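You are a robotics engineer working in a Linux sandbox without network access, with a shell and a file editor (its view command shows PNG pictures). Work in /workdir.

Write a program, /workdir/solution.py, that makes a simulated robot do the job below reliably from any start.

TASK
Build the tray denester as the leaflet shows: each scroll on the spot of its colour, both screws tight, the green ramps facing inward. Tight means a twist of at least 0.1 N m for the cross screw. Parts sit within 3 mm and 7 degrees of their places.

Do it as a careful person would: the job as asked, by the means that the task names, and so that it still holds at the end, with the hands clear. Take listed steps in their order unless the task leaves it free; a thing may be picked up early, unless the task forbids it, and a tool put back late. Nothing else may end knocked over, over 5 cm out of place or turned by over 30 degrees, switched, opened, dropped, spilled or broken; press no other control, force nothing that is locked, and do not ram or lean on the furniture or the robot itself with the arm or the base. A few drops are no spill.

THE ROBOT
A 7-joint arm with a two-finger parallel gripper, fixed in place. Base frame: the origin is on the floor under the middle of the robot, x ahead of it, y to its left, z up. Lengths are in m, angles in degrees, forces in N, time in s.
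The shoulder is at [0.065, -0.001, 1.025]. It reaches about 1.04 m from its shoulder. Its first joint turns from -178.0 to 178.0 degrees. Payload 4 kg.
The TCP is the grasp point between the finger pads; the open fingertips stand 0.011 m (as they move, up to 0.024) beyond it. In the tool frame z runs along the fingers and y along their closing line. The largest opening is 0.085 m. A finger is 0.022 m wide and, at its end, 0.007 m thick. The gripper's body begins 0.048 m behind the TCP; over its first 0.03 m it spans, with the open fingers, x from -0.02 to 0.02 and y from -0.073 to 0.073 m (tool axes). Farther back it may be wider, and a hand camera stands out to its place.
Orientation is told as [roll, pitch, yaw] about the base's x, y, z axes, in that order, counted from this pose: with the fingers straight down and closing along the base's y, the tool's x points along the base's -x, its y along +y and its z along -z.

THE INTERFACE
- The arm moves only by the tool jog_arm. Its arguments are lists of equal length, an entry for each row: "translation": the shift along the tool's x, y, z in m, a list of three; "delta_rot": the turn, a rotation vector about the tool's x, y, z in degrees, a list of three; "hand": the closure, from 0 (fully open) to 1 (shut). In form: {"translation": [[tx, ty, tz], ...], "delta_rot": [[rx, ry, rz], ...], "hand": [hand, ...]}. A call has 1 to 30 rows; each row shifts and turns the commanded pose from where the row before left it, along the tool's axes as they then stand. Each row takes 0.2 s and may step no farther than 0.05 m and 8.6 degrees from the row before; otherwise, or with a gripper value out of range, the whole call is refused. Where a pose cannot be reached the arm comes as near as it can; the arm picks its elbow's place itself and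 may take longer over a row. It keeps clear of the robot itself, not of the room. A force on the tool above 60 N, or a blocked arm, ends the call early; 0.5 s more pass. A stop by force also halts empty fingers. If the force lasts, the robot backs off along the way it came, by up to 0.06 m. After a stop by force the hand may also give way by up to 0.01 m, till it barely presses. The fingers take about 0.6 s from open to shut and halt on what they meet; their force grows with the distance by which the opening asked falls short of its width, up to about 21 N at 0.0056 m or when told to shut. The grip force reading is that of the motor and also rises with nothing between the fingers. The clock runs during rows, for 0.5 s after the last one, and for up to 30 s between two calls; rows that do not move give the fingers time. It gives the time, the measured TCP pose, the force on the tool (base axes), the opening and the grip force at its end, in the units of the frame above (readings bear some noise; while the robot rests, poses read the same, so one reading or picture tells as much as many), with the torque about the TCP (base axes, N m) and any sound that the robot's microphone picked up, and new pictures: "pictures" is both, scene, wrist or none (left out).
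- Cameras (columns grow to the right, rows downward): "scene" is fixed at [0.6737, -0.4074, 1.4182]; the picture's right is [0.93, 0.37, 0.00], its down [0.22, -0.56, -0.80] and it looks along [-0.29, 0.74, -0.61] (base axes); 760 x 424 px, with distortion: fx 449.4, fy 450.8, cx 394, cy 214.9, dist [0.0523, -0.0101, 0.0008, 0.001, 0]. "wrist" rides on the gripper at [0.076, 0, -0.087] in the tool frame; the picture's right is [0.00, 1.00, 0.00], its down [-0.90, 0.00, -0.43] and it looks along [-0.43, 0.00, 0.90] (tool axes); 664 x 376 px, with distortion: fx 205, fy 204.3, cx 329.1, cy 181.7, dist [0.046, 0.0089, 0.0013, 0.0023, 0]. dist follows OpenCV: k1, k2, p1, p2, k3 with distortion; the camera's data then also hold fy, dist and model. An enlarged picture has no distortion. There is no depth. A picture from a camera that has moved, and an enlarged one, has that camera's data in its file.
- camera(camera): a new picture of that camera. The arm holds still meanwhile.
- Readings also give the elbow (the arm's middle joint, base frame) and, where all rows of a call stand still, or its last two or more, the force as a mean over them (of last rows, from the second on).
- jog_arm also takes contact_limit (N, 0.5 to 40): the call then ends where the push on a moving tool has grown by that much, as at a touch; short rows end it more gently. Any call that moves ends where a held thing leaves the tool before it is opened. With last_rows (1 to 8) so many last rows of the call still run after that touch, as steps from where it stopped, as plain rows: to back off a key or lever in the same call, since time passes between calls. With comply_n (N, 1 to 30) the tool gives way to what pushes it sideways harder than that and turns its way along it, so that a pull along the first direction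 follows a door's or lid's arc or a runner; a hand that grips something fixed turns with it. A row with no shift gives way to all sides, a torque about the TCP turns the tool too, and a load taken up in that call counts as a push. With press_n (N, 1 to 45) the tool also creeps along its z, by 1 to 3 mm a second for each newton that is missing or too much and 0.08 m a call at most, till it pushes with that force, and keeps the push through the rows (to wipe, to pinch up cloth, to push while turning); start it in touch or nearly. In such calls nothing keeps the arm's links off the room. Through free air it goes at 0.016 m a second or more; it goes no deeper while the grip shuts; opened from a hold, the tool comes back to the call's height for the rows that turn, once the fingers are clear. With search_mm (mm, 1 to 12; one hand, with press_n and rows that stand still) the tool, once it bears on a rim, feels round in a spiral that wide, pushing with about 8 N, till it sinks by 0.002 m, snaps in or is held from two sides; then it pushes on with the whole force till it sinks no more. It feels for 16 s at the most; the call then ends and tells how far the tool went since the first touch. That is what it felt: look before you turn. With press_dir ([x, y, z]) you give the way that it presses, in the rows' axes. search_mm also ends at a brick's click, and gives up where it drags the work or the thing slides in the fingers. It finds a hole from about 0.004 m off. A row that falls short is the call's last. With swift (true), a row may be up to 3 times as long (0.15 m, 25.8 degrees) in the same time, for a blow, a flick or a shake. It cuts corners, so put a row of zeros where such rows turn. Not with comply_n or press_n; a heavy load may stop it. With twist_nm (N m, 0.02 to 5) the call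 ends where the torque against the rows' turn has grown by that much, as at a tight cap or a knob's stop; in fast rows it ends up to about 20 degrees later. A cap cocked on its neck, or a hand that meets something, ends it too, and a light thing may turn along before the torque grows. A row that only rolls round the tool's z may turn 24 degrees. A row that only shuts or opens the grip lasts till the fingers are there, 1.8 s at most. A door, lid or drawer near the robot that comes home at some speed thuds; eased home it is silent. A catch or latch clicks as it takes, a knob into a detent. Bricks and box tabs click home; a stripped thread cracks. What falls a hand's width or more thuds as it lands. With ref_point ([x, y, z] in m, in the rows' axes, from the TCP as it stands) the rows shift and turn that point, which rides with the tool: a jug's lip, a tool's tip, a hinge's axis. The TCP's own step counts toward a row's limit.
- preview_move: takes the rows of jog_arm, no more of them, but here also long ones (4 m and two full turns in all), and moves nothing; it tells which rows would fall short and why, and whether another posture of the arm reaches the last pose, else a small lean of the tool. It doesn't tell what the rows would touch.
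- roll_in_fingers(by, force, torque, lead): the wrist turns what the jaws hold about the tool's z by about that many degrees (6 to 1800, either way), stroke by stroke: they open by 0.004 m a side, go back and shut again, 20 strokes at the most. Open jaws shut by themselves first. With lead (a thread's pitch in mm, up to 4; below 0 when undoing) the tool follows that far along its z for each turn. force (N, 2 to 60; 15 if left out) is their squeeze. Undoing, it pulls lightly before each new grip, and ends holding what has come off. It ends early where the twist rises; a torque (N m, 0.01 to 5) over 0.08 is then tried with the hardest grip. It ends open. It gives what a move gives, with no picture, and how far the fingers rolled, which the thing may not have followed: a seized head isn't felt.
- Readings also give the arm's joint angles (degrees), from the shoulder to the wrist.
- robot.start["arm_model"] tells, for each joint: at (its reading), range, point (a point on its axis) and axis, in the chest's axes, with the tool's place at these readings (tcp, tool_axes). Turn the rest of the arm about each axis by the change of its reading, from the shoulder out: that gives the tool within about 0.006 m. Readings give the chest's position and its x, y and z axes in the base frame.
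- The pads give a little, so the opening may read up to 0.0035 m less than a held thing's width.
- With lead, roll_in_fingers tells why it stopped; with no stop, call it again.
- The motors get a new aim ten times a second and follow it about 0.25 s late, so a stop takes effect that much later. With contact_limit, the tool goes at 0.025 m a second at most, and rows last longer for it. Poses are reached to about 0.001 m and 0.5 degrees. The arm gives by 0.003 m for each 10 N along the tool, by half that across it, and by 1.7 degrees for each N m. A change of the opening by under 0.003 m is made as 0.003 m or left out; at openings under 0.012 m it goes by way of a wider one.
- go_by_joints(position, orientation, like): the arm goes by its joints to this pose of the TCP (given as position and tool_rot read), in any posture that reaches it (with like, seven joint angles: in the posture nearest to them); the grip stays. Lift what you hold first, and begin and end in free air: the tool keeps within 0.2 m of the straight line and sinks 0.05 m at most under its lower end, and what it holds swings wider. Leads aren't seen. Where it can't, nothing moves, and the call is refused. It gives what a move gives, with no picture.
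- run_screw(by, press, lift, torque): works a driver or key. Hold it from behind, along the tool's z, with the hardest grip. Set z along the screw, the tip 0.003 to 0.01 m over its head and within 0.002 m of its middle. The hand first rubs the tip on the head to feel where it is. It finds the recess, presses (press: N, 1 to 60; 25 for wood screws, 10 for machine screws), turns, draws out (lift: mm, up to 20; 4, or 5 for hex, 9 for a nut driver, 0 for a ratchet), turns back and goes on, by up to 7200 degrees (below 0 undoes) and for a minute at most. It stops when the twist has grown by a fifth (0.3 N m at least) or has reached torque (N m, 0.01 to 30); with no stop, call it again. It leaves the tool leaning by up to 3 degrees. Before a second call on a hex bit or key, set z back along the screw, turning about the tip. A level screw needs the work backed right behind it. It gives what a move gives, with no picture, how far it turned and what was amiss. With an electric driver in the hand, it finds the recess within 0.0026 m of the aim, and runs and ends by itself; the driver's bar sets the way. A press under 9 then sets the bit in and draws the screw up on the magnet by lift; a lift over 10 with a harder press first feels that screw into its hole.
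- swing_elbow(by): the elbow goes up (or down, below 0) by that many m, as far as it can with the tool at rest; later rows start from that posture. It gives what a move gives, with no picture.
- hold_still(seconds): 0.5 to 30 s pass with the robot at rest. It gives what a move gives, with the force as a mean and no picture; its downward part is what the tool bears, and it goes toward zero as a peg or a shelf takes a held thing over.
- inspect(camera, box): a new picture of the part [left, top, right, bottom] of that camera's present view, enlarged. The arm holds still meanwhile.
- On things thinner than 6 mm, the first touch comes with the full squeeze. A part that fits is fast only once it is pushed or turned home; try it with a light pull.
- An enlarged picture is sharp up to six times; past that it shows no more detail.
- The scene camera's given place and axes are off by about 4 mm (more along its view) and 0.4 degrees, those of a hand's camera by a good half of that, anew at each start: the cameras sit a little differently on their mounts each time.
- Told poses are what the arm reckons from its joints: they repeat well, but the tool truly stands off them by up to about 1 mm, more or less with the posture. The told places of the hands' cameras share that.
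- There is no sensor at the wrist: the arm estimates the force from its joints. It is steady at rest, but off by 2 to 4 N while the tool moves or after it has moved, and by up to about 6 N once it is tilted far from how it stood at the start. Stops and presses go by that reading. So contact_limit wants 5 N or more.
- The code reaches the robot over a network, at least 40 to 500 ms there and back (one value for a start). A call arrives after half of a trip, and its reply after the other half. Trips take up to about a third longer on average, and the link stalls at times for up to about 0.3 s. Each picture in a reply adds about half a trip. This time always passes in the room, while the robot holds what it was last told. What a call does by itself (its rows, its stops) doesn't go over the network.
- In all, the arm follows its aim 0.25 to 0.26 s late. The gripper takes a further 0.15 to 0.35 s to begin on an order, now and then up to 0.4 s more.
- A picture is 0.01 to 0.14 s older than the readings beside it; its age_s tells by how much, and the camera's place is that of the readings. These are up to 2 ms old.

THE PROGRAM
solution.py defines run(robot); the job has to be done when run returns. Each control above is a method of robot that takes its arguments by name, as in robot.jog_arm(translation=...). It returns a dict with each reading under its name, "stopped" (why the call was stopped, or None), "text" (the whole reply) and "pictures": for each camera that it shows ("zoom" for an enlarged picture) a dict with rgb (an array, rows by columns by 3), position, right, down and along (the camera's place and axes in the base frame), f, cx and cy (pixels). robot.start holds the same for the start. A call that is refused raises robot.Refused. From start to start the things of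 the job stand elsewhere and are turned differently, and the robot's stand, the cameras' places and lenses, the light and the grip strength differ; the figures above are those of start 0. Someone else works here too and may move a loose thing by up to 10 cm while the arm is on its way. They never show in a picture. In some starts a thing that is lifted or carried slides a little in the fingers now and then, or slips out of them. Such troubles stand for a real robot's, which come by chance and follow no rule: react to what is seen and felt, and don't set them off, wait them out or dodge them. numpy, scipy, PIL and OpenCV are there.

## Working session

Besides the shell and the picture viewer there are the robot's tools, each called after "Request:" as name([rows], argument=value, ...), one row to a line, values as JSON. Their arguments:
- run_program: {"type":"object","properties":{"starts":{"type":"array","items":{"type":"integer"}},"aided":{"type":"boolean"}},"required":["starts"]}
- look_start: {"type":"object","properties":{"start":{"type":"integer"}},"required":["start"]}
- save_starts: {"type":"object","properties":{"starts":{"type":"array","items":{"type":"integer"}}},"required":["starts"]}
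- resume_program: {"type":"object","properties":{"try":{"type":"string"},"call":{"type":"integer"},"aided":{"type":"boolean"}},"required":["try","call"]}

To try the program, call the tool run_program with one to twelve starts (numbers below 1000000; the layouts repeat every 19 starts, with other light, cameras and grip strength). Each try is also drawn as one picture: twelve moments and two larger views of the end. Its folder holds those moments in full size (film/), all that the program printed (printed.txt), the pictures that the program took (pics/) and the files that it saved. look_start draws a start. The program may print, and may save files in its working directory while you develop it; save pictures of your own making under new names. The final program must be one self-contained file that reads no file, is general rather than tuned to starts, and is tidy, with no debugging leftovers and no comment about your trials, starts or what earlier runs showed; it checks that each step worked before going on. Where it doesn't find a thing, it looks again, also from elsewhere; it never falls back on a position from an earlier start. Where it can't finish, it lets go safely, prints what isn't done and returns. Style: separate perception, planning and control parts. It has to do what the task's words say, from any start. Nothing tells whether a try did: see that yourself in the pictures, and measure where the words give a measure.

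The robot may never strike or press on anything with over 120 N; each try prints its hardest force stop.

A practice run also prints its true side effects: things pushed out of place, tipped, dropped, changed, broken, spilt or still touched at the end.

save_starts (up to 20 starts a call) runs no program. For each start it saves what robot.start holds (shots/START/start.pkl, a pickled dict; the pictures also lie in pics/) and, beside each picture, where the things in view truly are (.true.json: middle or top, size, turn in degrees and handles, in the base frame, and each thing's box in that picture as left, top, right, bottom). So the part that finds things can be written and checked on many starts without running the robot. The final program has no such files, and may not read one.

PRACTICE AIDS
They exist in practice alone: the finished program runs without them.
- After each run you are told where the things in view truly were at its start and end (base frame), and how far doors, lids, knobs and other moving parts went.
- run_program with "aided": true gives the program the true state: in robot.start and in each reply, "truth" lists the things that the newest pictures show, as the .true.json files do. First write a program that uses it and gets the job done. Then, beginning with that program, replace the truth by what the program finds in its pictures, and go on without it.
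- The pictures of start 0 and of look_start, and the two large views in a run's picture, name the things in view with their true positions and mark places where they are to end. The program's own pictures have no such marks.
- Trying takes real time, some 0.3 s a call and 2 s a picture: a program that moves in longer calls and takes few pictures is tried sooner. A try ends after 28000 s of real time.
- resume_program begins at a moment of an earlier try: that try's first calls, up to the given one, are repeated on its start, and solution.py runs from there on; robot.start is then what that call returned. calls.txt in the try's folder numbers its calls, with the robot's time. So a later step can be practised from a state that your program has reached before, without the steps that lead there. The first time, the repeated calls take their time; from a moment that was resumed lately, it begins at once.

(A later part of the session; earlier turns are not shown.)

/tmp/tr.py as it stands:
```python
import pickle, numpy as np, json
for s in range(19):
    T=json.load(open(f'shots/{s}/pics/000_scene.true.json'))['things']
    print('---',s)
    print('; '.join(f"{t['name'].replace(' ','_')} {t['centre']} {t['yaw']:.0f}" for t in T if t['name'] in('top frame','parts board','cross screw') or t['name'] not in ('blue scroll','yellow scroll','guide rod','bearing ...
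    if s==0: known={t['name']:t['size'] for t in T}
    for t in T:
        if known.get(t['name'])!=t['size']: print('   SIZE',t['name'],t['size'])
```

```bash
cd /workdir; cat src/f_job.py
```

```text
# ======================================================================================
# The job
# ======================================================================================

ATTEMPTS = 10
NUDGES = [at(), at()] + [at(yaw=yaw) @ at(x=far) @ at(yaw=-yaw) for far, yaws in ((1.3, (0, 180, 90, 270)), (2.2, ROUND))
                         for yaw in yaws]
STROKE = 130.0  # the driver turns from this far to one side of the wrist's middle to the other
TIGHT = 0.3     # N m, with room for the arm's rough reading


class Scout:
    """Takes the hand round the bench and finds things."""

    def __init__(self, arm, workplace):
        self.arm, self.eyes, self.workplace = arm, Eyes(arm), workplace

    def travel(self, goal, part=None):
        """Goes to a pose, with the empty hand or with a part."""
        arm = self.arm
        arm.go(Planner(self.workplace).way(arm.aim, goal, arm.roll, arm.opening, part))
        arm.lift_elbow()

    def stand_back(self, pose):
        """Goes to a pose to look from, or to above it if something stands there."""
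        planner = Planner(self.workplace)
        self.travel(within_reach(planner.skimming([pose], hand_points(round(self.arm.opening)), BENCH_HEIGHT)[0]))

    def find_base(self):
        """Finds the base and, from three sides of it, how the hand's camera sits."""
        arm, eyes = self.arm, self.eyes
        for place in self.base_places():
            self.travel(look_pose(place))
            for guess, _ in spot(eyes.wrist(), BASE_PATTERN, at(*place), 250, range(0, 180, 3))[:1]:
                if guess[:3, 1] @ (guess[:3, 3] - SHOULDER) < 0:
                    guess = guess @ at(yaw=180)
                guess, views = raised(guess, PLATE_HEIGHT), []
                for yaw, height in ((0, 85), (0, 200), (-90, 140), (180, 200), (180, 85)):
                    arm.swing(within_reach(guess @ at(z=height, yaw=yaw) @ DOWN @ at(x=-35)))
                    views.append(eyes.wrist(BASE, guess, 12))
                try:
                    base, mount = calibrate(views, guess, eyes.mount)
                    base = raised(base, self.feel_post(base))
                except Trouble as trouble:
                    print(trouble)
                    continue
                self.workplace.base, eyes.mount = refine(views, base, mount, 0.01)
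                return
        raise Trouble("the base wasn't found")

    def get_bearings(self):
        """Finds the base, and the leaflet from before and after the hand has gone aside to the first board."""
        workplace, first = self.workplace, self.eyes.scene()
        self.arm.lift_elbow()
        self.find_base()
        self.locate(workplace.stage)
        workplace.leaflet = find_leaflet([first, self.eyes.scene()], raised(workplace.base, -PLATE_HEIGHT))

    def base_places(self):
        middle = at(*SHOULDER[:2], BENCH_HEIGHT)
        for guess, _ in spot(self.eyes.scene(), BASE_PATTERN, middle, 900, range(0, 180, 4), 5):
            yield guess[:3, 3]
        for yaw in (45, 0, 90, -45):
            yield (middle @ at(yaw=yaw) @ at(x=550))[:3, 3]

    def feel_post(self, base):
        """How much higher than thought the base is, by a touch on its near post."""
        touch = base @ at(*POST + FINGERTIP * UP, 180) @ DOWN
        self.arm.open_to(0)
        self.arm.move(raised(touch, 30))
        self.arm.settle(raised(touch, 14))
        height = self.arm.feel(raised(touch, -14), 6) - 14
        self.arm.rise(30)
        self.arm.open_to(85)
        if height < -12:
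            raise Trouble("the base's post wasn't felt")
        return height

    def pattern_of(self, holder):
        """A holder's colours; those of a board include what still stands on it."""
        return holder.pattern + [(part.kind.colour, part.rest[2, 3] + 25, [(*part.rest[:2, 3], 12, 12, 1)])
                                 for part in self.workplace.parts
                                 if part.holder is holder and holder.shape is BOARD and part.kind.colour and part.at_rest]

    def likely_places(self, holder):
        """Where it was last seen, where the scene camera suggests, and then all along the bench."""
        bench = raised(self.workplace.base, -PLATE_HEIGHT)
        if holder.pose is not None:
            yield holder.pose[:3, 3]
        for guess, score in spot(self.eyes.scene(), self.pattern_of(holder), bench, 600, range(0, 360, 6), 4):
            if score > 0.4:
                yield guess[:3, 3]
        for y, x in product((30, -110, 170), (330, -330)):
            yield (bench @ at(x, y))[:3, 3]

    def locate(self, holder):
        """Looks where a holder lies now; tells whether that is a new place."""
        for place in self.likely_places(holder):
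            for _ in range(3):
                self.stand_back(look_pose(place))
                found = sight(self.eyes.wrist(), holder, self.pattern_of(holder), at(*place), 220)
                if found is None:
                    break
                off, place = length(found[:3, 3] - place), found[:3, 3]
                if off < 70:
                    moved = holder.pose is None or (abs(untwist(inverse(holder.pose) @ found)) > (5, 5, 5, 2, 2, 2)).any()
                    holder.pose = found if moved else holder.pose
                    return moved
        raise Trouble(f"the {holder.name} wasn't found")

    def look_at(self, kind, guess, play):
        """The pose of a part that should be near `guess`, or None if it isn't there."""
        view = self.eyes.wrist(kind.shape, guess, 12)
        level = guess @ inverse(DRIVER_LYING) if kind is DRIVERS else guess
        search = span(7, 1), span(7, 1), [0], [0], [0], span(4, 2) if play[5] > 1 else [0]
        pose, support = fit(view, kind.shape, guess, play, search, level)
        return pose if support > kind.clarity and has_colour(view, kind, pose) else None

    def look_at_held(self, part, play):
        """Notes how a part sits in the hand; gives the view, in which the part hides what lies behind it."""
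        tool, shape = self.arm.pose, part.kind.whole
        guess, pads = tool @ part.held, tool @ at(z=14)
        view = self.eyes.wrist(shape, guess, 18)
        pose, support = fit(view, shape, guess, play, frame=pads)
        if support < 0.8:
            search = span(3, 1.5), [0], span(15, 1.5), [0], span(21, 1.5), [0]
            other, other_support = fit(view, shape, guess, (1, 0.7, 2, 0.7, 3, 0.7), search, pads)
            if other_support > support + 0.15:
                pose, support = other, other_support
        if support > 0.4:
            part.held = inverse(tool) @ pose
        view.screens = [(shape, tool @ part.held)]
        return view

    def seat_offset(self, view, part):
        """How far a part's seat shows from where it should be."""
        workplace = self.workplace
        if part.kind is SCREWS:
            landmark, expected = BAR, workplace.base @ at(*part.seat[:2, 3], POST[2])
        else:
            landmark, expected = BASE, workplace.base
            view.screens += [(other.kind.shape, workplace.pose_of(other)) for other in workplace.parts if other.placed]
        seen, support = fit(view, landmark, expected, (1, 1, 0.01, 0.01, 0.01, 0.01))
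        return (seen[:2, 3] - expected[:2, 3]) * (support > 0.5)

    def look_at_tip(self, tip):
        """A view of the driver's tip over a bar, and the tip's place in the tool's frame."""
        guess = self.arm.pose @ at(*tip) @ DOWN
        view = self.eyes.wrist(BIT, guess, 22)
        search = span(14, 0.5), span(2, 0.5), [0], [0], [0], [0]
        pose, support = fit(view, BIT, guess, (2, 1, 0.01, 0.01, 0.01, 0.01), search)
        return view, (inverse(self.arm.pose) @ pose)[:3, 3] if support > 0.6 else tip

    def survey(self, part, point, shown, radius):
        """Looks at a disc of radius `shown` from three sides for a part whose middle is within `radius` of it.

        Gives the views and what they suggest, the likeliest first.
        """
        workplace, views = self.workplace, []
        for pose in survey_poses(point):
            self.stand_back(pose)
            views.append(self.eyes.wrist(Shape(marks=[circle(0, 0, 0, shown, 10)]), at(*point), 0))
        relief = workplace.relief(part.holder if part.kind is FRAMES else None)
        return views, recognise(views, part.kind, point, radius, relief, workplace.niches(part))

    def search(self, part):
        """The pose of a part that isn't where it belongs: looks round where it was last, then farther off."""
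        kind, workplace = part.kind, self.workplace
        self.arm.open_to(85)
        for holder in workplace.holders:
            if holder.shape is BOARD or holder.pose is None:
                with suppress(Trouble):
                    self.locate(holder)
        radius, size = min(45 * (1 + kind.astray.cell), 140), length(np.ptp(kind.whole.surface, axis=0)) / 2
        doubtful = []
        for point in search_points(part.last_near, radius):
            guesses = [pose for merit, pose in self.survey(part, point, radius, radius)[1] if merit > 0.35]
            middles = [carry(pose, kind.whole.middle[None])[0] for pose in guesses]
            for k in thinned(middles, 30)[:2] if middles else ():
                views, found = self.survey(part, middles[k], size + 25, 20 + 0.4 * size)
                for merit, pose in found[:1]:
                    if kind in SCROLLS.values() and pose[2, 2] > 0.9:
                        pose = with_spin(views, kind, pose)
                    doubtful.append((merit - 0.1 * sum(length(middles[k] - miss) < 15 for miss in part.misses), pose))
                    if doubtful[-1][0] > 0.55:
                        return pose
        merit, pose = max(doubtful, key=lambda pair: pair[0], default=(0, None))
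        if merit < 0.4:
            raise Lost(f"the {kind.name} wasn't found")
        return pose

    def find(self, part):
        if not part.at_rest:
            return part.kind.astray.righted(self.search(part))
        self.arm.open_to(part.kind.width + APPROACH_GAP)
        self.locate(part.holder)
        return self.workplace.pose_of(part)


class Job:
    """Handles the parts and the driver."""

    def __init__(self, robot):
        self.arm, self.workplace = Arm(robot), Workplace()
        self.scout = Scout(self.arm, self.workplace)
        self.loose = [part for part in self.workplace.parts if part.kind is SCREWS]
        self.second_chance = False  # whether what is held may stay in the hand after a trouble

    # ---- Taking and setting down

    def grasp(self, part, grip):
        """Comes down on a part from above it, takes it and lifts it off."""
        arm, pose = self.arm, grip.tool @ grip.held
        part.last_near = carry(pose, part.kind.whole.middle[None])[0]
        self.workplace.failed.append(grip.tool)
        arm.settle(raised(grip.tool, 36))
        if arm.feel(grip.tool, 10) > 3:
            raise Trouble("the fingers met something on their way down")
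        if not arm.close_on(grip.width):
            part.misses.append(part.last_near)
            arm.open_to(grip.opening)
            raise Trouble("the fingers didn't close on it")
        self.workplace.failed.pop()
        part.held, part.last_near, self.second_chance = inverse(arm.pose) @ pose, None, True
        arm.rise(18 + part.kind.astray.hole)

    def pick(self, part, pose):
        """Takes a part that stands upright, after a last look at it; tells whether there is a grip for that."""
        kind, planner = part.kind, Planner(self.workplace, part)
        grip = planner.driver_grip(pose) if kind is DRIVERS else planner.upright_grip(part, pose)
        if grip is None:
            return False
        self.arm.open_to(grip.opening)
        self.scout.travel(within_reach(raised(grip.tool, HOVER)))
        seen, at_rest = self.scout.look_at(kind, pose, kind.play), part.at_rest
        if seen is None and at_rest:
            part.last_near = carry(pose, kind.whole.middle[None])[0]
            if self.scout.locate(part.holder):
                part.last_near = None
            raise Trouble("it isn't where it was")
        if at_rest:
            part.rest = inverse(part.holder.pose) @ seen
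        if seen is not None:
            grip.tool = seen @ inverse(grip.held)
        self.grasp(part, grip)
        return True

    def lower_into(self, part, place, depth, seat):
        """Carries a held part over a place and feels it in by `depth`; `seat` tells whether that is its seat."""
        arm, scout = self.arm, self.scout
        play = (1.5, 0.7, 0.7, 0.01, 0.01, 0.7) if seat else (0.7, 0.7, 0.7, 0.01, 2, 0.5)
        nudges = NUDGES[:2] + [at(yaw=yaw) for yaw in (7, -7) if part.kind in SCROLLS.values()] + NUDGES[2:]
        scout.travel(raised(place @ inverse(part.held), depth + 15), part)
        for nudge in nudges[:8] if seat else nudges:
            view = scout.look_at_held(part, play)
            goal = at(*scout.seat_offset(view, part) if seat else ()) @ place @ nudge @ inverse(part.held)
            arm.settle(raised(goal, depth + 4))
            if arm.feel(raised(goal, -3), 8) < 5:
                return
            arm.move(raised(goal, depth + 15), 6)
        self.workplace.failed.append(goal)
        raise Trouble("it doesn't go in")

    def set_down(self, part, place):
        """Carries a held part over a place and lowers it till it rests there."""
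        goal = place @ inverse(part.held)
        self.scout.travel(within_reach(raised(goal, 35)), part)
        self.arm.feel(raised(goal, -6), 6)

    def release(self, part):
        """Opens the hand and lifts it off; till it is seen, the part is only known to be near."""
        part.last_near, part.held = carry(self.arm.pose @ part.held, part.kind.whole.middle[None])[0], None
        self.arm.open_to((self.arm.load or part.kind.width) + RELEASE_GAP)
        self.arm.rise(55, 10)

    def put_back(self, part):
        """Takes a held part back to its holder."""
        kind, above = part.kind, LEFT_TO_FALL * part.kind.astray.hole
        grip = Grip(None, part.held, self.arm.load, None)
        home, _ = Planner(self.workplace).setting(grip, self.workplace.homes(part), above, 4)
        if home is None:
            raise Trouble("it can't go back to its holder as it is held")
        if kind.astray.hole:
            self.lower_into(part, raised(home, above), kind.astray.hole - above, False)
        else:
            self.set_down(part, home)
        self.release(part)
        if kind.astray.hole:
            part.rest, part.last_near = inverse(part.holder.pose) @ home, None

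    def retrieve(self, part, pose):
        """Takes a stray part back to its holder, or else moves it to where it can be taken better."""
        arm, planner = self.arm, Planner(self.workplace, part)
        part.last_near = carry(pose, part.kind.whole.middle[None])[0]
        grip, laid = planner.retrieval(part, pose)
        if grip is None:
            self.drag(part, planner.dragging(part, pose))
            return
        arm.open_to(grip.opening)
        self.scout.travel(within_reach(raised(grip.tool, 45)))
        self.grasp(part, grip)
        if laid is None:
            self.put_back(part)
        else:
            self.set_down(part, laid)
            self.release(part)

    def drag(self, part, poses):
        """Draws a part into the open under the shut fingertips."""
        if poses is None:
            part.misses.append(part.last_near)
            raise Trouble("the fingers can't get at it")
        arm, (start, end) = self.arm, poses
        self.workplace.failed.append(start)
        arm.open_to(0)
        self.scout.travel(within_reach(raised(start, 30)))
        height = arm.feel(raised(start, -5), 6) - 5
        arm.follow(route(arm.aim, raised(end, height), 3), loaded=True, contact_limit=15)
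        arm.rise(40)

    def recover(self, part):
        """Gets the hand clear after a trouble. What is well held is kept once; all else is lowered and let go."""
        arm = self.arm
        arm.pause()
        if arm.load and self.second_chance:
            self.second_chance = False
        elif part.held is not None:
            arm.load = None
            part.last_near = carry(arm.pose @ part.held, part.kind.whole.middle[None])[0]
            if arm.closure == 1 and arm.opening > 2.5:
                arm.feel(raised(arm.aim, BENCH_HEIGHT + FINGERTIP - arm.aim[2, 3]), 6)
                arm.open_to(arm.opening + APPROACH_GAP)
            part.held = None
        arm.rise(40)

    def persist(self, part, step):
        """Repeats a step with a part till the step tells that it is done."""
        troubled = False
        for _ in range(ATTEMPTS):
            try:
                if troubled:
                    self.recover(part)
                troubled = False
                if step(part):
                    return
            except Trouble as trouble:
                print(f"The {part.kind.name}: {trouble}.")
                troubled = True
        self.second_chance = False
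        self.recover(part)
        raise Lost(f"the {part.kind.name} gave too much trouble")

    # ---- The parts

    def sits(self, part, pose):
        """Whether a part at this pose is in its seat."""
        off = inverse(self.workplace.base @ part.seat) @ pose
        turned = min(abs(wrapped(yaw_of(off) - spin)) for spin in part.kind.spins)
        return (length(off[:2, 3]) < 3 and -7 < off[2, 3] < 3 and angle_between(off[:3, 2], UP) < 6
                and (part.kind.astray.round or turned < 6))

    def fit_part(self, part):
        """One go at bringing a part to its seat; tells whether it is seen there."""
        kind, workplace, scout = part.kind, self.workplace, self.scout
        if part.held is not None:
            self.put_back(part)
            return False
        pose = scout.find(part)
        if not self.sits(part, pose):
            if not self.pick(part, pose):
                self.retrieve(part, pose)
                return False
            seat, _ = Planner(workplace).seating(part, part.held)
            if seat is None:
                raise Trouble("its seat is out of reach as it is held")
            self.lower_into(part, seat, kind.depth, True)
            if kind is SCREWS:
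                self.arm.roll_in(1620)
                seat = raised(seat, -3)
            self.release(part)
            pose = scout.look_at(kind, seat, np.maximum(kind.play, (0, 0, 2, 0, 0, 0)))
        if pose is None or not self.sits(part, pose):
            raise Trouble("it doesn't show in its seat")
        part.placed, part.last_near = True, None
        return True

    # ---- The driver

    def swing_driver(self, driver, slant):
        """Swings the driver between the pads to a slant."""
        arm, held = self.arm, driver.held
        above, beside, *swing = pivot_poses(self.workplace.base, held, slant)
        if abs(slant_of(held)) > 30:
            self.scout.travel(above, driver)
        else:
            arm.swing(above)
        arm.settle(beside, 10)
        arm.move(swing[0], 5)
        arm.follow(swing[1:])
        pivot = carry(held, np.array([[0, 0, DRIVER_GRIP]]))[0]
        driver.held = turned_about(pivot, (0, slant_of(held) - slant, 0), held)
        arm.rise(62, 15)

    def gauge(self, driver, screw):
        """Touches the bar beside a screw to note where the driver's tip is; gives the screw's foot on the bar."""
        arm, base, tip = self.arm, self.workplace.base, driver.held[:3, 3]
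        frame = driving_frame(carry(base, np.array([[18, screw.seat[1, 3], BAR_TOP]]))[0], yaw_of(base), tip)
        arm.swing(driving_pose(frame, tip, 14))
        _, tip = self.scout.look_at_tip(tip)
        arm.settle(driving_pose(frame, tip, 12))
        tip = tip + (arm.feel(driving_pose(frame, tip, -10), 6) - 10) * UP
        view, driver.held[:3, 3] = self.scout.look_at_tip(tip)
        seat = raised(base @ screw.seat, -3.5)
        head, support = fit(view, SCREW, seat, (1, 1, 0.01, 0.01, 0.01, 0.01),
                            (span(3, 0.5), span(3, 0.5), [0], [0], [0], [0]))
        arm.rise(14)
        return np.r_[(head if support > 0.6 else seat)[:2, 3], frame[2, 3]]

    def drive(self, foot, tip):
        """One stroke of the driver; tells whether the screw is tight after it."""
        arm = self.arm
        frame = driving_frame(foot, bearing(foot - SHOULDER) - 180, tip)
        arm.swing(driving_pose(frame, tip, 12, STROKE))
        arm.settle(driving_pose(frame, tip, 12, STROKE))
        pressing = arm.feel(driving_pose(frame, tip, -4, STROKE), 6) - 9
        arm.follow([driving_pose(frame, tip, pressing, STROKE)], loaded=True)
        stopped = arm.follow([driving_pose(frame, tip, pressing - (STROKE - yaw) / 360, yaw)
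                              for yaw in np.linspace(STROKE, -STROKE, 31)[1:]], loaded=True, twist_nm=0.3)
        tight = False
        if stopped:
            yaw = yaw_of(inverse(frame) @ arm.pose @ DOWN)
            for more in (0, 6, 12, 18, 24, 30):
                arm.follow([driving_pose(frame, tip, pressing - 0.7, yaw - more)], loaded=True)
                tight = arm.twist_felt() > TIGHT and more > 0
                if tight:
                    break
            arm.follow([driving_pose(frame, tip, pressing, yaw - more + 4)], loaded=True)
        arm.move(raised(arm.aim, 12 - pressing), 3)
        return tight

    def tighten(self, driver, screw):
        for _ in range(4):
            foot = self.gauge(driver, screw)
            if any(self.drive(foot, driver.held[:3, 3]) for _ in range(3)):
                self.loose.remove(screw)
                return

    def lies_home(self, driver, pose):
        ends = np.array([[0, 0, 0], [0, 0, 200]])
        return length(carry(pose, ends) - carry(self.workplace.pose_of(driver), ends), axis=1).max() < 35

    def use_driver(self, driver):
        """One go at tightening the screws and laying the driver back; tells whether all that is done."""
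        if driver.held is None:
            pose = self.scout.find(driver)
            if not self.loose and self.lies_home(driver, pose):
                driver.last_near = None
                return True
            if not (self.loose and self.pick(driver, pose)):
                self.retrieve(driver, pose)
                return False
            self.swing_driver(driver, 0)
            for screw in list(self.loose):
                self.tighten(driver, screw)
        home = self.workplace.pose_of(driver)
        if abs(slant_of(driver.held)) < 30:
            grip = Planner(self.workplace).driver_grip(home)
            self.swing_driver(driver, 90 if grip is None else slant_of(grip.held))
        self.put_back(driver)
        if self.scout.look_at(DRIVERS, home, DRIVERS.play) is None:
            return False
        driver.last_near = None
        return not self.loose

    def tighten_screws(self):
        try:
            self.persist(self.workplace.driver, self.use_driver)
        except Lost:
            if self.loose:
                raise
            print("The driver isn't back in its place.")

    def build(self):
        self.scout.get_bearings()
        for part in self.workplace.parts:
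            if part.kind is GUIDES and self.loose:
                self.tighten_screws()
            self.persist(part, self.fit_part)
        self.scout.stand_back(look_pose(self.workplace.base[:3, 3]))


def run(robot):
    job = Job(robot)
    try:
        job.build()
    except (Trouble, Lost) as trouble:
        missing = [part.kind.name for part in job.workplace.parts if not part.placed]
        print(f"Not finished: {trouble}. Not in place: {', '.join(missing) or 'nothing'}. "
              f"Screws not tight: {len(job.loose)}.")
```

```bash
cd /workdir; cat dev/wrap.py dev/x_trace.py dev/x_sab.py dev/tr.py dev/ov.py dev/stray_test.py dev/plan_test.py dev/layouts.py; nproc; free -g
```

```text
# ---------------- development wrapper (not part of the final program)
import pickle as _pk, time as _tm, traceback as _tb, sys as _sys
_LOG = []; _N = [0]; _OUT = []
def _note(*a):
    _OUT.append(' '.join(str(x) for x in a))
_print = print
def print(*a):
    _note('>>', *a); _print(*a)
_fit = fit
_NAMES = {id(v): k for k, v in list(globals().items()) if isinstance(v, Shape)}
_NAMES.update({id(k.shape): c.upper() for c, k in SCROLLS.items()})
def fit(view, shape, guess, spread, search=(), frame=None):
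    pose, support = _fit(view, shape, guess, spread, search, frame)
    fr = guess if frame is None else frame
    d = untwist(inverse(fr) @ pose @ inverse(guess) @ fr)
    _note('   fit', _sys._getframe(1).f_code.co_name, _NAMES.get(id(shape)), 'pic', _N[0] - 1, 'sup %.2f' % support, 'd', np.round(d, 1).tolist(), 'at', np.round(pose[:3, 3], 1).tolist())
    _LOG[-1]['fits'].append((_NAMES.get(id(shape)), pose, support, guess, view.camera, view.tool, view.opening))
    return pose, support
class _Robot:
    def __init__(s, r): s.r = r; s.start = r.start; s.Refused = r.Refused; s.k = 0; s.last = r.start
    def __getattr__(s, name):
        def call(**kw):
            r = getattr(s.r, name)(**kw); s.k += 1
            if name in ('camera', 'inspect'):
                pic = dict(list(r['pictures'].values())[0])
                pic['jpg'] = cv2.imencode('.jpg', pic.pop('rgb'), [cv2.IMWRITE_JPEG_QUALITY, 95])[1]
                _LOG.append(dict(pic=pic, call=s.k, cam=kw['camera'], fits=[], truth=r.get('truth'), position=s.last['position'], tool_rot=s.last['tool_rot'], width=s.last['gripper_width'])); _N[0] += 1
            else:
                s.last = r
                f = _sys._getframe(2); st = []
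                while f and len(st) < 3 and f.f_code.co_name != 'build': st.append(f.f_code.co_name); f = f.f_back
                _note(s.k, 't%.0f' % r['time'], name if name != 'jog_arm' else '', '<'.join(x for x in st if x != 'follow'), np.round(np.array(r['position']) * 1000, 1).tolist(), r['tool_rot'], 'w%.1f' % (r['gripper_width'] * 1000), 'F', r['force'], 'j', [int(x) for x in r['joint angles'][2:]], ('STOP ' + r['stopped'][:110]) if r['stopped'] else '', ('SOUND ' + str(r['sound'])) if r.get('sound') else '', ('rolled %s' % r['fingers rolled']) if 'fingers rolled' in r else '')
                if name == "hold_still": _OUT[-1] = '   Tz %s' % r['wrist_torque'][2]
            return r
        return call
_run = run; _init = Job.__init__; _JOB = []
def _jinit(self, robot):
    _init(self, robot); _JOB.append(self)
    if 'RESUME' in globals(): RESUME(self)
Job.__init__ = _jinit
def run(robot):
    t = _tm.time()
    try: _run(_Robot(robot))
    except Exception: print(_tb.format_exc())
    finally:
        j = _JOB[-1]
        if j.workplace.base is not None: _note("base", np.round(untwist(j.workplace.base), 3).tolist(), 'mount', np.round(untwist(j.scout.eyes.mount), 3).tolist())
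        _pk.dump(_LOG, open('log.pkl', 'wb')); open('log.txt', 'w').write('\n'.join(_OUT) + '\n')
        _print('real %.0f s, robot %.0f s, placed %d, pictures %d' % (_tm.time() - t, j.arm.reading['time'], sum(p.placed for p in j.workplace.parts), _N[0]))
_einit = Eyes.__init__
def _e(self, arm):
    if 'wrist' not in (arm.reading.get('pictures') or {}): arm.reading = dict(arm.reading, pictures={'wrist': arm.robot.r.camera(camera='wrist')['pictures']['wrist']})
    _einit(self, arm)
Eyes.__init__ = _e

# ---- dev: trace of recoveries
_rec = recognise
def recognise(views, kind, point, radius, relief, niches):
    r = _rec(views, kind, point, radius, relief, niches)
    T = [t for e in _LOG[-3:] for t in (e['truth'] or []) if kind.name.split()[-1] in t['name']]
    def d(p):
        m = carry(p, kind.whole.middle[None])[0]
        return '%s ax%s off%s' % (np.round(m).astype(int).tolist(), np.round(p[:3, 2], 2).tolist(), min([round(length(m - 1000 * np.array(t['centre']))) for t in T] or [-1]))
    _note('   REC', kind.name, 'pic', _N[0] - 3, 'r%.0f' % radius, ' ; '.join('%.2f %s' % (m, d(p)) for m, p in r[:2]))
    _LOG[-1]['rec'] = dict(kind=kind.name, point=point, radius=radius, found=r[:5], views=[(v.camera, v.tool, v.opening) for v in views],
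        state=(_JOB[-1].workplace.base, _JOB[-1].workplace.leaflet, [h.pose for h in _JOB[-1].workplace.holders], [(p.rest, p.placed, p.last_near) for p in _JOB[-1].workplace.parts + [_JOB[-1].workplace.driver]]))
    return r
_ret = Planner.retrieval
def _r(self, part, pose):
    g, laid = _ret(self, part, pose)
    _note('   PLAN', part.kind.name, 'none' if g is None else ('home' if laid is None else 'lay') + ' w%.0f/%.0f lean%.0f' % (g.width, g.opening, angle_between(g.tool[:3, 2], -UP)), 'base-rel', np.round(untwist(inverse(self.workplace.base) @ pose)).astype(int).tolist())
    return g, laid
Planner.retrieval = _r
_per = Job.persist
def _p(self, part, step):
    _note('== PART', (self.workplace.parts + [self.workplace.driver]).index(part), part.kind.name, 'call', self.arm.robot.k); _per(self, part, step)
Job.persist = _p

# ---- dev: lets go of parts on the way, to practise getting them back
_travel = Scout.travel; _SAB = {}
def _t(self, goal, part=None):
    arm, w = self.arm, self.workplace
    if not _SAB:
        _SAB['rng'] = np.random.default_rng(int(np.asarray(arm.robot.start['pictures']['scene']['rgb'], np.int64).sum()) + SEED)
        _SAB['todo'] = {p: _SAB['rng'].random() for k, p in enumerate(w.parts + [w.driver]) if _SAB['rng'].random() < CHANCE[k]}
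    if part not in _SAB['todo'] or part.kind is DRIVERS and len(_JOB[-1].loose) == 2 and _SAB['rng'].random() < 0.4: return _travel(self, goal, part)
    poses = Planner(w).way(arm.aim, goal, arm.roll, arm.opening, part); k = max(1, int(_SAB['todo'].pop(part) * (len(poses) - 3)))
    arm.go(poses[:k]); width, arm.load = arm.load, None
    _note('   DROP', part.kind.name, 'base-rel', np.round(carry(inverse(w.base) @ arm.pose @ part.held, part.kind.whole.middle[None])[0]).astype(int).tolist())
    arm.closure = float(np.clip(1 - (width + 5) / 85, 0, 1)); arm.follow(poses[k:k + 3]); arm.open_to(0)
    raise Trouble("let go for practice")
Scout.travel = _t
SEED = 0
CHANCE = [0.25] * 4 + [0.25] * 2 + [0.3] * 2 + [0.4] * 2 + [0.3] * 4 + [0.5, 0.5]
import sys,re
for run in sys.argv[2:]:
    print('#####',run); L=open(f'/workdir/runs/{run}/log.txt').read().split('\n'); blocks=[]
    for l in L:
        if l.startswith('=='): blocks.append([l])
        elif blocks: blocks[-1].append(l)
    for b in blocks:
        if sys.argv[1]!='all' and sys.argv[1] not in b[0]: continue
        ev=[l for l in b if re.match(r'\s+(DROP|REC|PLAN)|>>',l)]
        if not ev: continue
        print(b[0]); out=[]
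        for l in b[1:]:
            if re.match(r'\s+REC',l):
                m=re.match(r'\s+REC .*? pic (\d+) (r\d+) ?(.*)',l); f=m[3].split(' ; ')[0]
                f=re.sub(r' ax\[.*?, .*?, (.*?)\]',r' z\1',f).replace(', ',',')
                out.append(f'p{m[1]}{m[2]} {f}')
            elif re.match(r'\s+(DROP|PLAN)',l): out.append(re.sub(r'(blue|yellow|cross|bearing|end|guide|top) \w+ |base-rel ','',l.strip()).replace(', ',','))
            elif l.startswith('>>'): out.append('!!'+l.split(': ')[1][:28] if ': ' in l else l)
            elif 'feel<lower_into' in l: out.append('in')
            elif 'feel<drag' in l: out.append('drag')
            elif 'feel<set_down' in l: out.append('set')
        print('   ',' | '.join(out)[:1500])
import sys,glob; sys.path.insert(0,'/workdir/dev')
from dbg import *
S=lib("abc")
def load(run): return pickle.load(open(glob.glob(f'/workdir/runs/{run}*')[0]+'/log.pkl','rb'))
def shape(n): return S.SCROLLS[n.lower()].shape if n in('BLUE','YELLOW') else getattr(S,n)
def view(e):
    p=dict(e['pic']); p['rgb']=cv2.imdecode(p['jpg'],1); v=S.View(p)
    if e['fits']: f=e['fits'][0]; v.camera,v.tool,v.opening=f[4],f[5],f[6]
    return v
if __name__=='__main__':
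    L=load(sys.argv[1]); ims=[]
    for i in sys.argv[3:]:
        e=L[int(i.rstrip('r'))]; v=view(e); f=max(e['fits'],key=lambda f:f[2]) if e['fits'] and i[-1]!='r' else None
        ims.append(overlay(S,v,[(shape(f[0]),f[1])] if f else [],i+(' %.2f'%f[2] if f else '')))
    c=int(sys.argv[2]); sheet(ims,c,size={1:(664,376),2:(664,376),3:(560,317)}.get(c,(440,249)))
import sys,time,collections; sys.path.insert(0,'/workdir/dev')
from layouts import *
rng=np.random.default_rng(int(sys.argv[1])); N=int(sys.argv[2])
for k in map(int,sys.argv[3:]):
    cnt=collections.Counter(); t=time.time(); bad=[]
    for n in range(N):
        s=rng.integers(19); w=place(s)
        p=w.driver if k==15 else w.parts[k]
        for q in w.parts[:8 if k==15 else k]: q.placed=True
        p.last_near=np.zeros(3); pl=Planner(w,p); a=carry(w.pose_of(p),p.kind.whole.middle[None])[0]; b=w.base[:3,3] if k==15 else (w.base@p.seat)[:3,3]
        for _ in range(500):
            xy=(a+(b-a)*rng.random())[:2]+rng.normal(size=2)*30; li=rng.integers(len(p.kind.astray.lies))
            pose=at(*xy,740,rng.random()*360)@p.kind.whole.resting(p.kind.astray.lies[li])
            pts=carry(pose,p.kind.whole.surface); h=-pl.relief.headroom(pts); pose=raised(pose,h)
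            mid=carry(pose,p.kind.whole.middle[None])
            if abs(pl.relief.height(mid)[0]-740-h)<2 and h<32 and (inverse(w.base)@pose)[1,3]>-170: break
        else: continue
        if k<15 and pl.upright_grip(p,pose) is not None: r='pick'
        else:
            g,laid=pl.retrieval(p,pose)
            r=('home' if laid is None else 'lay') if g is not None else 'drag' if pl.dragging(p,pose) is not None else 'NONE'
            if g is None: bad.append((r,int(s),int(li),np.round((inverse(w.base)@mid[0].tolist().__add__([1]))[:3]).astype(int).tolist(),len(pl.loose_grips(p.kind,pose,p.kind.astray.pinches))))
        cnt[(int(li),r)]+=1
    print(k,p.kind.name,'%.1fs'%((time.time()-t)/N),dict(sorted(cnt.items())),bad,flush=True)
import sys,time; sys.path.insert(0,'/workdir/dev')
from layouts import *
for s in map(int,sys.argv[1:]):
    w=place(s); out=[]; t=time.time()
    for p in w.parts:
        if p.kind is GUIDES and p is w.parts[8]:
            d=w.driver; pl=Planner(w,d); g=pl.driver_grip(w.pose_of(d))
            out.append('DRV '+('NONE' if g is None else 'l%.0f c%.0f s%.0f'%(pl.lack(g.tool,g.opening),pl.burden(g.tool,40,g.opening),slant_of(g.held))))
        pl=Planner(w,p); pose=w.pose_of(p); g=pl.upright_grip(p,pose)
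        if g is None: out.append(p.kind.name[:5]+' NONE'); p.placed=True; continue
        lack=min(length((pose@h-g.tool)[:3]) for h,_ in p.kind.grips)
        c=pl.burden(g.tool,HOVER,g.opening); p.held=g.held; pl=Planner(w); seat,c2=pl.seating(p,g.held)
        if lack>0.5 or c>20 or c2>20 or g.opening-g.width<12: out.append('%s l%.0f g%.0f c%.0f/%.0f'%(p.kind.name.split()[-1][:3],lack,g.opening-g.width,c,c2))
        p.held=None; p.placed=True
    print(s,'%.0fs'%(time.time()-t),' | '.join(out),flush=True)
import sys,json,pickle,os,glob; sys.path.insert(0,'/workdir/dev')
from dbg import lib
S=lib('abcd')
from _lib import *
def make():
    out={}
    for s in range(19):
        st=pickle.load(open(f'/workdir/shots/{s}/start.pkl','rb')); v=View(st['pictures']['scene'])
        T=[t for f in glob.glob(f'/workdir/shots/{s}/pics/*.true.json') for t in json.load(open(f))['things']]
        b=spot(v,BASE_PATTERN,at(60,0,740),900,range(0,180,2),4)[0][0]
        if b[:3,1]@(b[:3,3]-SHOULDER)<0: b=b@at(yaw=180)
        b=at(*b[:2,3],770,round(yaw_of(b)/45)*45)
        def P(t): 
            y=t['yaw']; y=yaw_of(b)+(y-yaw_of(b)+90)%180-90
            return at(t['centre'][0]*1000,t['centre'][1]*1000,740,y)
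        H={}
        for t in T:
            if t['name']=='parts board': H['L' if t['size'][2]<0.03 else 'R']=P(t)
            if t['name']=='top frame': H['F']=P(t)
            if 'driver' in t['name']: H['D']=P(t)
        for key,name,y in(('R','bearing bar',35),('R','end guide',-35),('L','guide rod',-35),('L','scroll',35)):
            c={tuple(t['centre']):t for t in T if name in t['name']}
            if key not in H and len(c)==(2 if key=='R' else 4):
                p=P(list(c.values())[0]); p[:2,3]=np.mean(list(c),0)[:2]*1000; H[key]=p@at(x=-60*(name=='end guide'),y=y)
        print(s,untwist(b).round()[[0,1,5]],{k:untwist(inverse(b)@p).round()[[0,1,5]].tolist() for k,p in sorted(H.items())})
        for k,d in(('L',at(-300,-48,-30)),('R',at(300,-48,-30)),('F',at(-290,130,-30)),('D',at(350,20,-30,-10))): H.setdefault(k,b@d)
        H['leaf']=find_leaflet([v],raised(b,-30)); print('   leaf',untwist(inverse(b)@H['leaf']).round()[[0,1,5]]); out[s]=(b,H)
    pickle.dump(out,open('/workdir/dev/layouts.pkl','wb'))
def place(s):
    b,H=pickle.load(open('/workdir/dev/layouts.pkl','rb'))[s]; w=Workplace(); w.base=b; w.leaflet=H['leaf']
    for h,k in zip(w.holders,'LRFD'): h.pose=H[k]
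    return w
if __name__=='__main__': make()
2
               total        used        free      shared  buff/cache   available
Mem:               3           0           3           0           0           3
Swap:              0           0           0
```

View /workdir/start0/pics/000_scene.png

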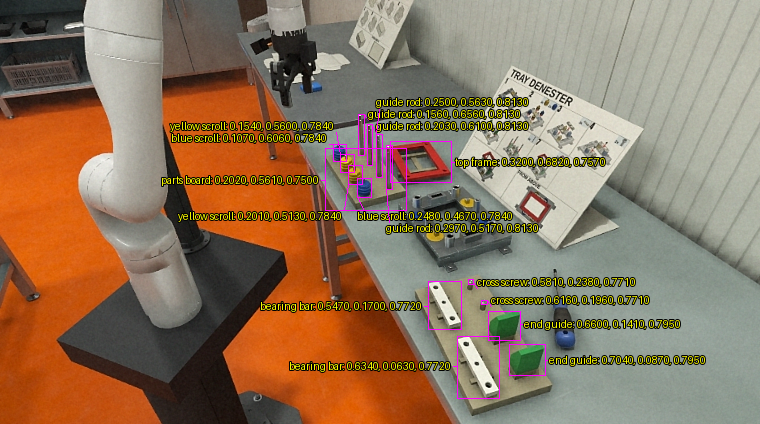

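```bash
cd /workdir; python dev/tr.py screw 030_start21 030_start36 030_start37 030_start20 030_start26; cat dev/dbg.py
```

```text
##### 030_start21
== PART 7 cross screw call 313
    DROP [232,-97,32] | !!let go for practice. | p95r90 0.73 [561,158,768] z0.98 off35 | p98r25 0.62 [562,158,767] z0.98 off36 | PLAN none [245,-94,-12,8,7,-1] | drag | p103r90 0.69 [563,156,769] z0.98 off38 | p106r25 0.58 [563,157,767] z0.99 off37 | PLAN none [249,-94,-13,7,-4,-31] | !!the fingers can't get at it. | p111r90 0.69 [562,158,769] z0.98 off35 | p114r25 0.60 [562,158,768] z0.99 off36 | p117r25 0.55 [539,186,763] z0.23 off1 | p120r90 0.33 [734,261,752] z-0.14 off9 | p123r90 0.39 [594,370,746] z0.38 off137 | p126r25 0.32 [594,372,745] z-0.01 off136 | p129r25 0.34 [546,378,805] z0.48 off81 | p132r90 0.42 [660,47,827] z-0.18 off194 | p135r25 0.28 [653,34,826] z-0.25 off199 | p138r25 0.35 [588,49,767] z-0.03 off144 | p141r90 0.43 [442,320,820] z0.63 off139 | p144r25 0.36 [440,323,822] z0.78 off137 | p147r25 0.33 [488,263,751] z0.69 off94 | p150r90 0.39 [599,3,766] z0.02 off191 | p153r25 0.25 [615,20,769] z0.24 off182 | p156r25 0.30 [588,49,766] z-0.01 off144 | p159r90 0.34 [473,128,766] z0.09 off87 | PLAN none [219,-97,-9,-20,-75,-25] | !!the fingers can't get at it. | p164r90 0.71 [562,158,768] z0.97 off36 | p167r25 0.28 [558,162,780] z0.56 off34 | p170r25 0.55 [539,185,764] z0.2 off0 | p173r90 0.38 [763,174,779] z0.35 off88 | p176r25 0.26 [758,168,774] z0.71 off91 | p179r25 0.32 [740,241,767] z0.35 off19 | p182r90 0.54 [524,411,830] z0.79 off45 | p185r25 0.34 [509,400,786] z0.17 off53 | p188r25 0.33 [595,371,745] z0.28 off137 | p191r90 0.41 [683,75,797] z-0.36 off185 | p
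##### 030_start36
== PART 7 cross screw call 248
    DROP [266,-87,32] | !!let go for practice. | p75r90 0.38 [601,152,764] z0.16 off1 | p78r25 0.38 [601,151,763] z0.19 off2 | p81r25 0.30 [555,99,766] z0.03 off70 | p84r90 0.34 [720,134,751] z-0.2 off12 | p87r90 0.37 [581,375,822] z-0.35 off56 | p90r25 0.34 [566,378,822] z0.34 off44 | p93r90 0.57 [629,102,767] z0.99 off58 | p96r25 0.47 [627,103,769] z0.99 off56 | p99r25 0.29 [645,-6,766] z-0.03 off165 | p102r90 0.37 [486,287,828] z0.78 off133 | p105r25 0.31 [478,288,825] z0.34 off135 | p108r25 0.25 [553,312,787] z-0.27 off101 | p111r90 0.30 [505,93,763] z-0.36 off112 | p114r90 0.31 [532,79,777] z0.32 off100 | PLAN none [279,-91,-11,-9,0,-51] | drag | p119r90 0.62 [628,103,768] z0.99 off57 | p122r25 0.25 [626,109,780] z0.59 off52 | p125r25 0.40 [601,152,763] z0.23 off2 | p128r90 0.36 [793,68,779] z0.52 off93 | p131r25 0.24 [792,65,783] z0.54 off95 | p134r25 0.30 [686,53,828] z-0.36 off118 | p137r90 0.41 [601,152,763] z0.1 off2 | p140r25 0.38 [601,152,764] z0.21 off1 | p143r90 0.42 [669,-98,760] z0.54 off239 | p146r25 0.26 [666,-103,766] z0.31 off263 | p149r25 0.30 [645,-6,766] z-0.02 off164 | p152r90 0.40 [601,152,763] z0.23 off2 | p155r25 0.37 [601,152,763] z0.21 off1 | p158r90 0.35 [626,-22,767] z0.06 off176 | p161r25 0.19 [601,-45,748] z0.34 off197 | p164r90 0.30 [563,53,766] z-0.07 off106 | !!the cross screw wasn't found
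##### 030_start37
== PART 6 cross screw call 208
    DROP [83,44,71] | !!let go for practice. | p63r90 0.64 [534,481,805] z0.99 off-1 | p66r25 0.40 [537,482,806] z0.97 off-1 | p69r25 0.30 [485,363,817] z-0.08 off-1 | p72r90 0.43 [643,582,824] z0.59 off-1 | p75r25 0.34 [643,566,791] z0.21 off-1 | p78r25 0.38 [655,573,813] z-0.4 off-1 | p81r90 0.47 [497,512,815] z-0.0 off-1 | p84r25 0.32 [505,511,827] z0.56 off-1 | p87r25 0.35 [465,541,770] z-0.34 off-1 | p90r90 0.44 [757,421,773] z-0.41 off-1 | p93r25 0.37 [756,421,773] z-0.28 off-1 | p96r25 0.33 [778,394,772] z-0.18 off-1 | p99r90 0.42 [501,511,820] z0.67 off-1 | p102r25 0.33 [506,512,827] z0.61 off-1 | p105r25 0.31 [414,420,821] z0.75 off-1 | p108r90 0.61 [587,214,767] z0.99 off-1 | p111r25 0.49 [586,213,769] z0.99 off-1 | p114r25 0.29 [485,362,818] z-0.09 off-1 | p117r90 0.46 [416,392,777] z-0.17 off-1 | p120r25 0.36 [392,413,775] z-0.19 off-1 | PLAN none [223,-90,-11,-4,6,0] | drag | p125r90 0.55 [590,214,767] z0.99 off-1 | p128r25 0.49 [587,215,769] z0.99 off-1 | p131r25 0.28 [533,313,757] z0.13 off-1 | p134r90 0.38 [727,178,744] z0.38 off-1 | p137r25 0.33 [706,176,777] z-0.19 off-1 | p140r90 0.36 [553,382,785] z-0.28 off-1 | p143r25 0.28 [551,383,787] z-0.44 off-1 | p146r90 0.47 [778,123,763] z-0.09 off-1 | p149r25 0.46 [770,133,788] z-0.1 off-1 | p152r25 0.43 [707,174,784] z-0.14 off-1 | p155r90 0.41 [477,357,820] z0.63 off-1 | p158r25 0.29 [491,366,815] z0.03 off-1 | p161r25 0.27 [550,383,786] z0.29 off-1 | p164r90 0.32 [585,116,767] z0.04 off-1 | p167r90 0.29 [381,205,7
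##### 030_start20
##### 030_start26
import sys,pickle,glob,cv2,numpy as np
def lib(parts='abc'):
    g={}; src=''.join(open(f).read() for f in sorted(glob.glob('/workdir/src/*.py')) if f.split('/')[-1][0] in parts)
    open('/tmp/_lib.py','w').write(src); sys.path.insert(0,'/tmp'); sys.modules.pop('_lib',None); import _lib; return _lib
def overlay(S,view,items,label='',k=1):
    im=np.ascontiguousarray((view.rgb[...,::-1]*255).astype(np.uint8))
    if k!=1: im=cv2.resize(im,None,fx=k,fy=k,interpolation=cv2.INTER_CUBIC)
    for (shape,pose),col in zip(items,[(255,0,255),(0,255,255),(255,255,0)]*9):
        rel=S.inverse(view.camera)@pose; e=view.visible_edges(shape,rel)
        for u in view.pixels(S.carry(rel,e[:,:3])): cv2.circle(im,tuple(int(((a+.5)*k-.5)*16) for a in u),12,col,-1,cv2.LINE_AA,4)
    cv2.putText(im,label,(5,20),0,0.55,(0,255,0),2); return im
def sheet(ims,cols=2,fn='/tmp/m.png',size=(664,376)):
    ims=[i if i.shape[1::-1]==size else cv2.resize(i,size,interpolation=cv2.INTER_AREA) for i in ims]
    while len(ims)%cols: ims.append(ims[0]*0)
    cv2.imwrite(fn,np.vstack([np.hstack(ims[i:i+cols]) for i in range(0,len(ims),cols)]))
```

```bash
cd /workdir; python dev/ov.py 030_start36 3 75r 76r 77r 78r 79r 80r 96r 97r 98r
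```

```text
(no output)
```

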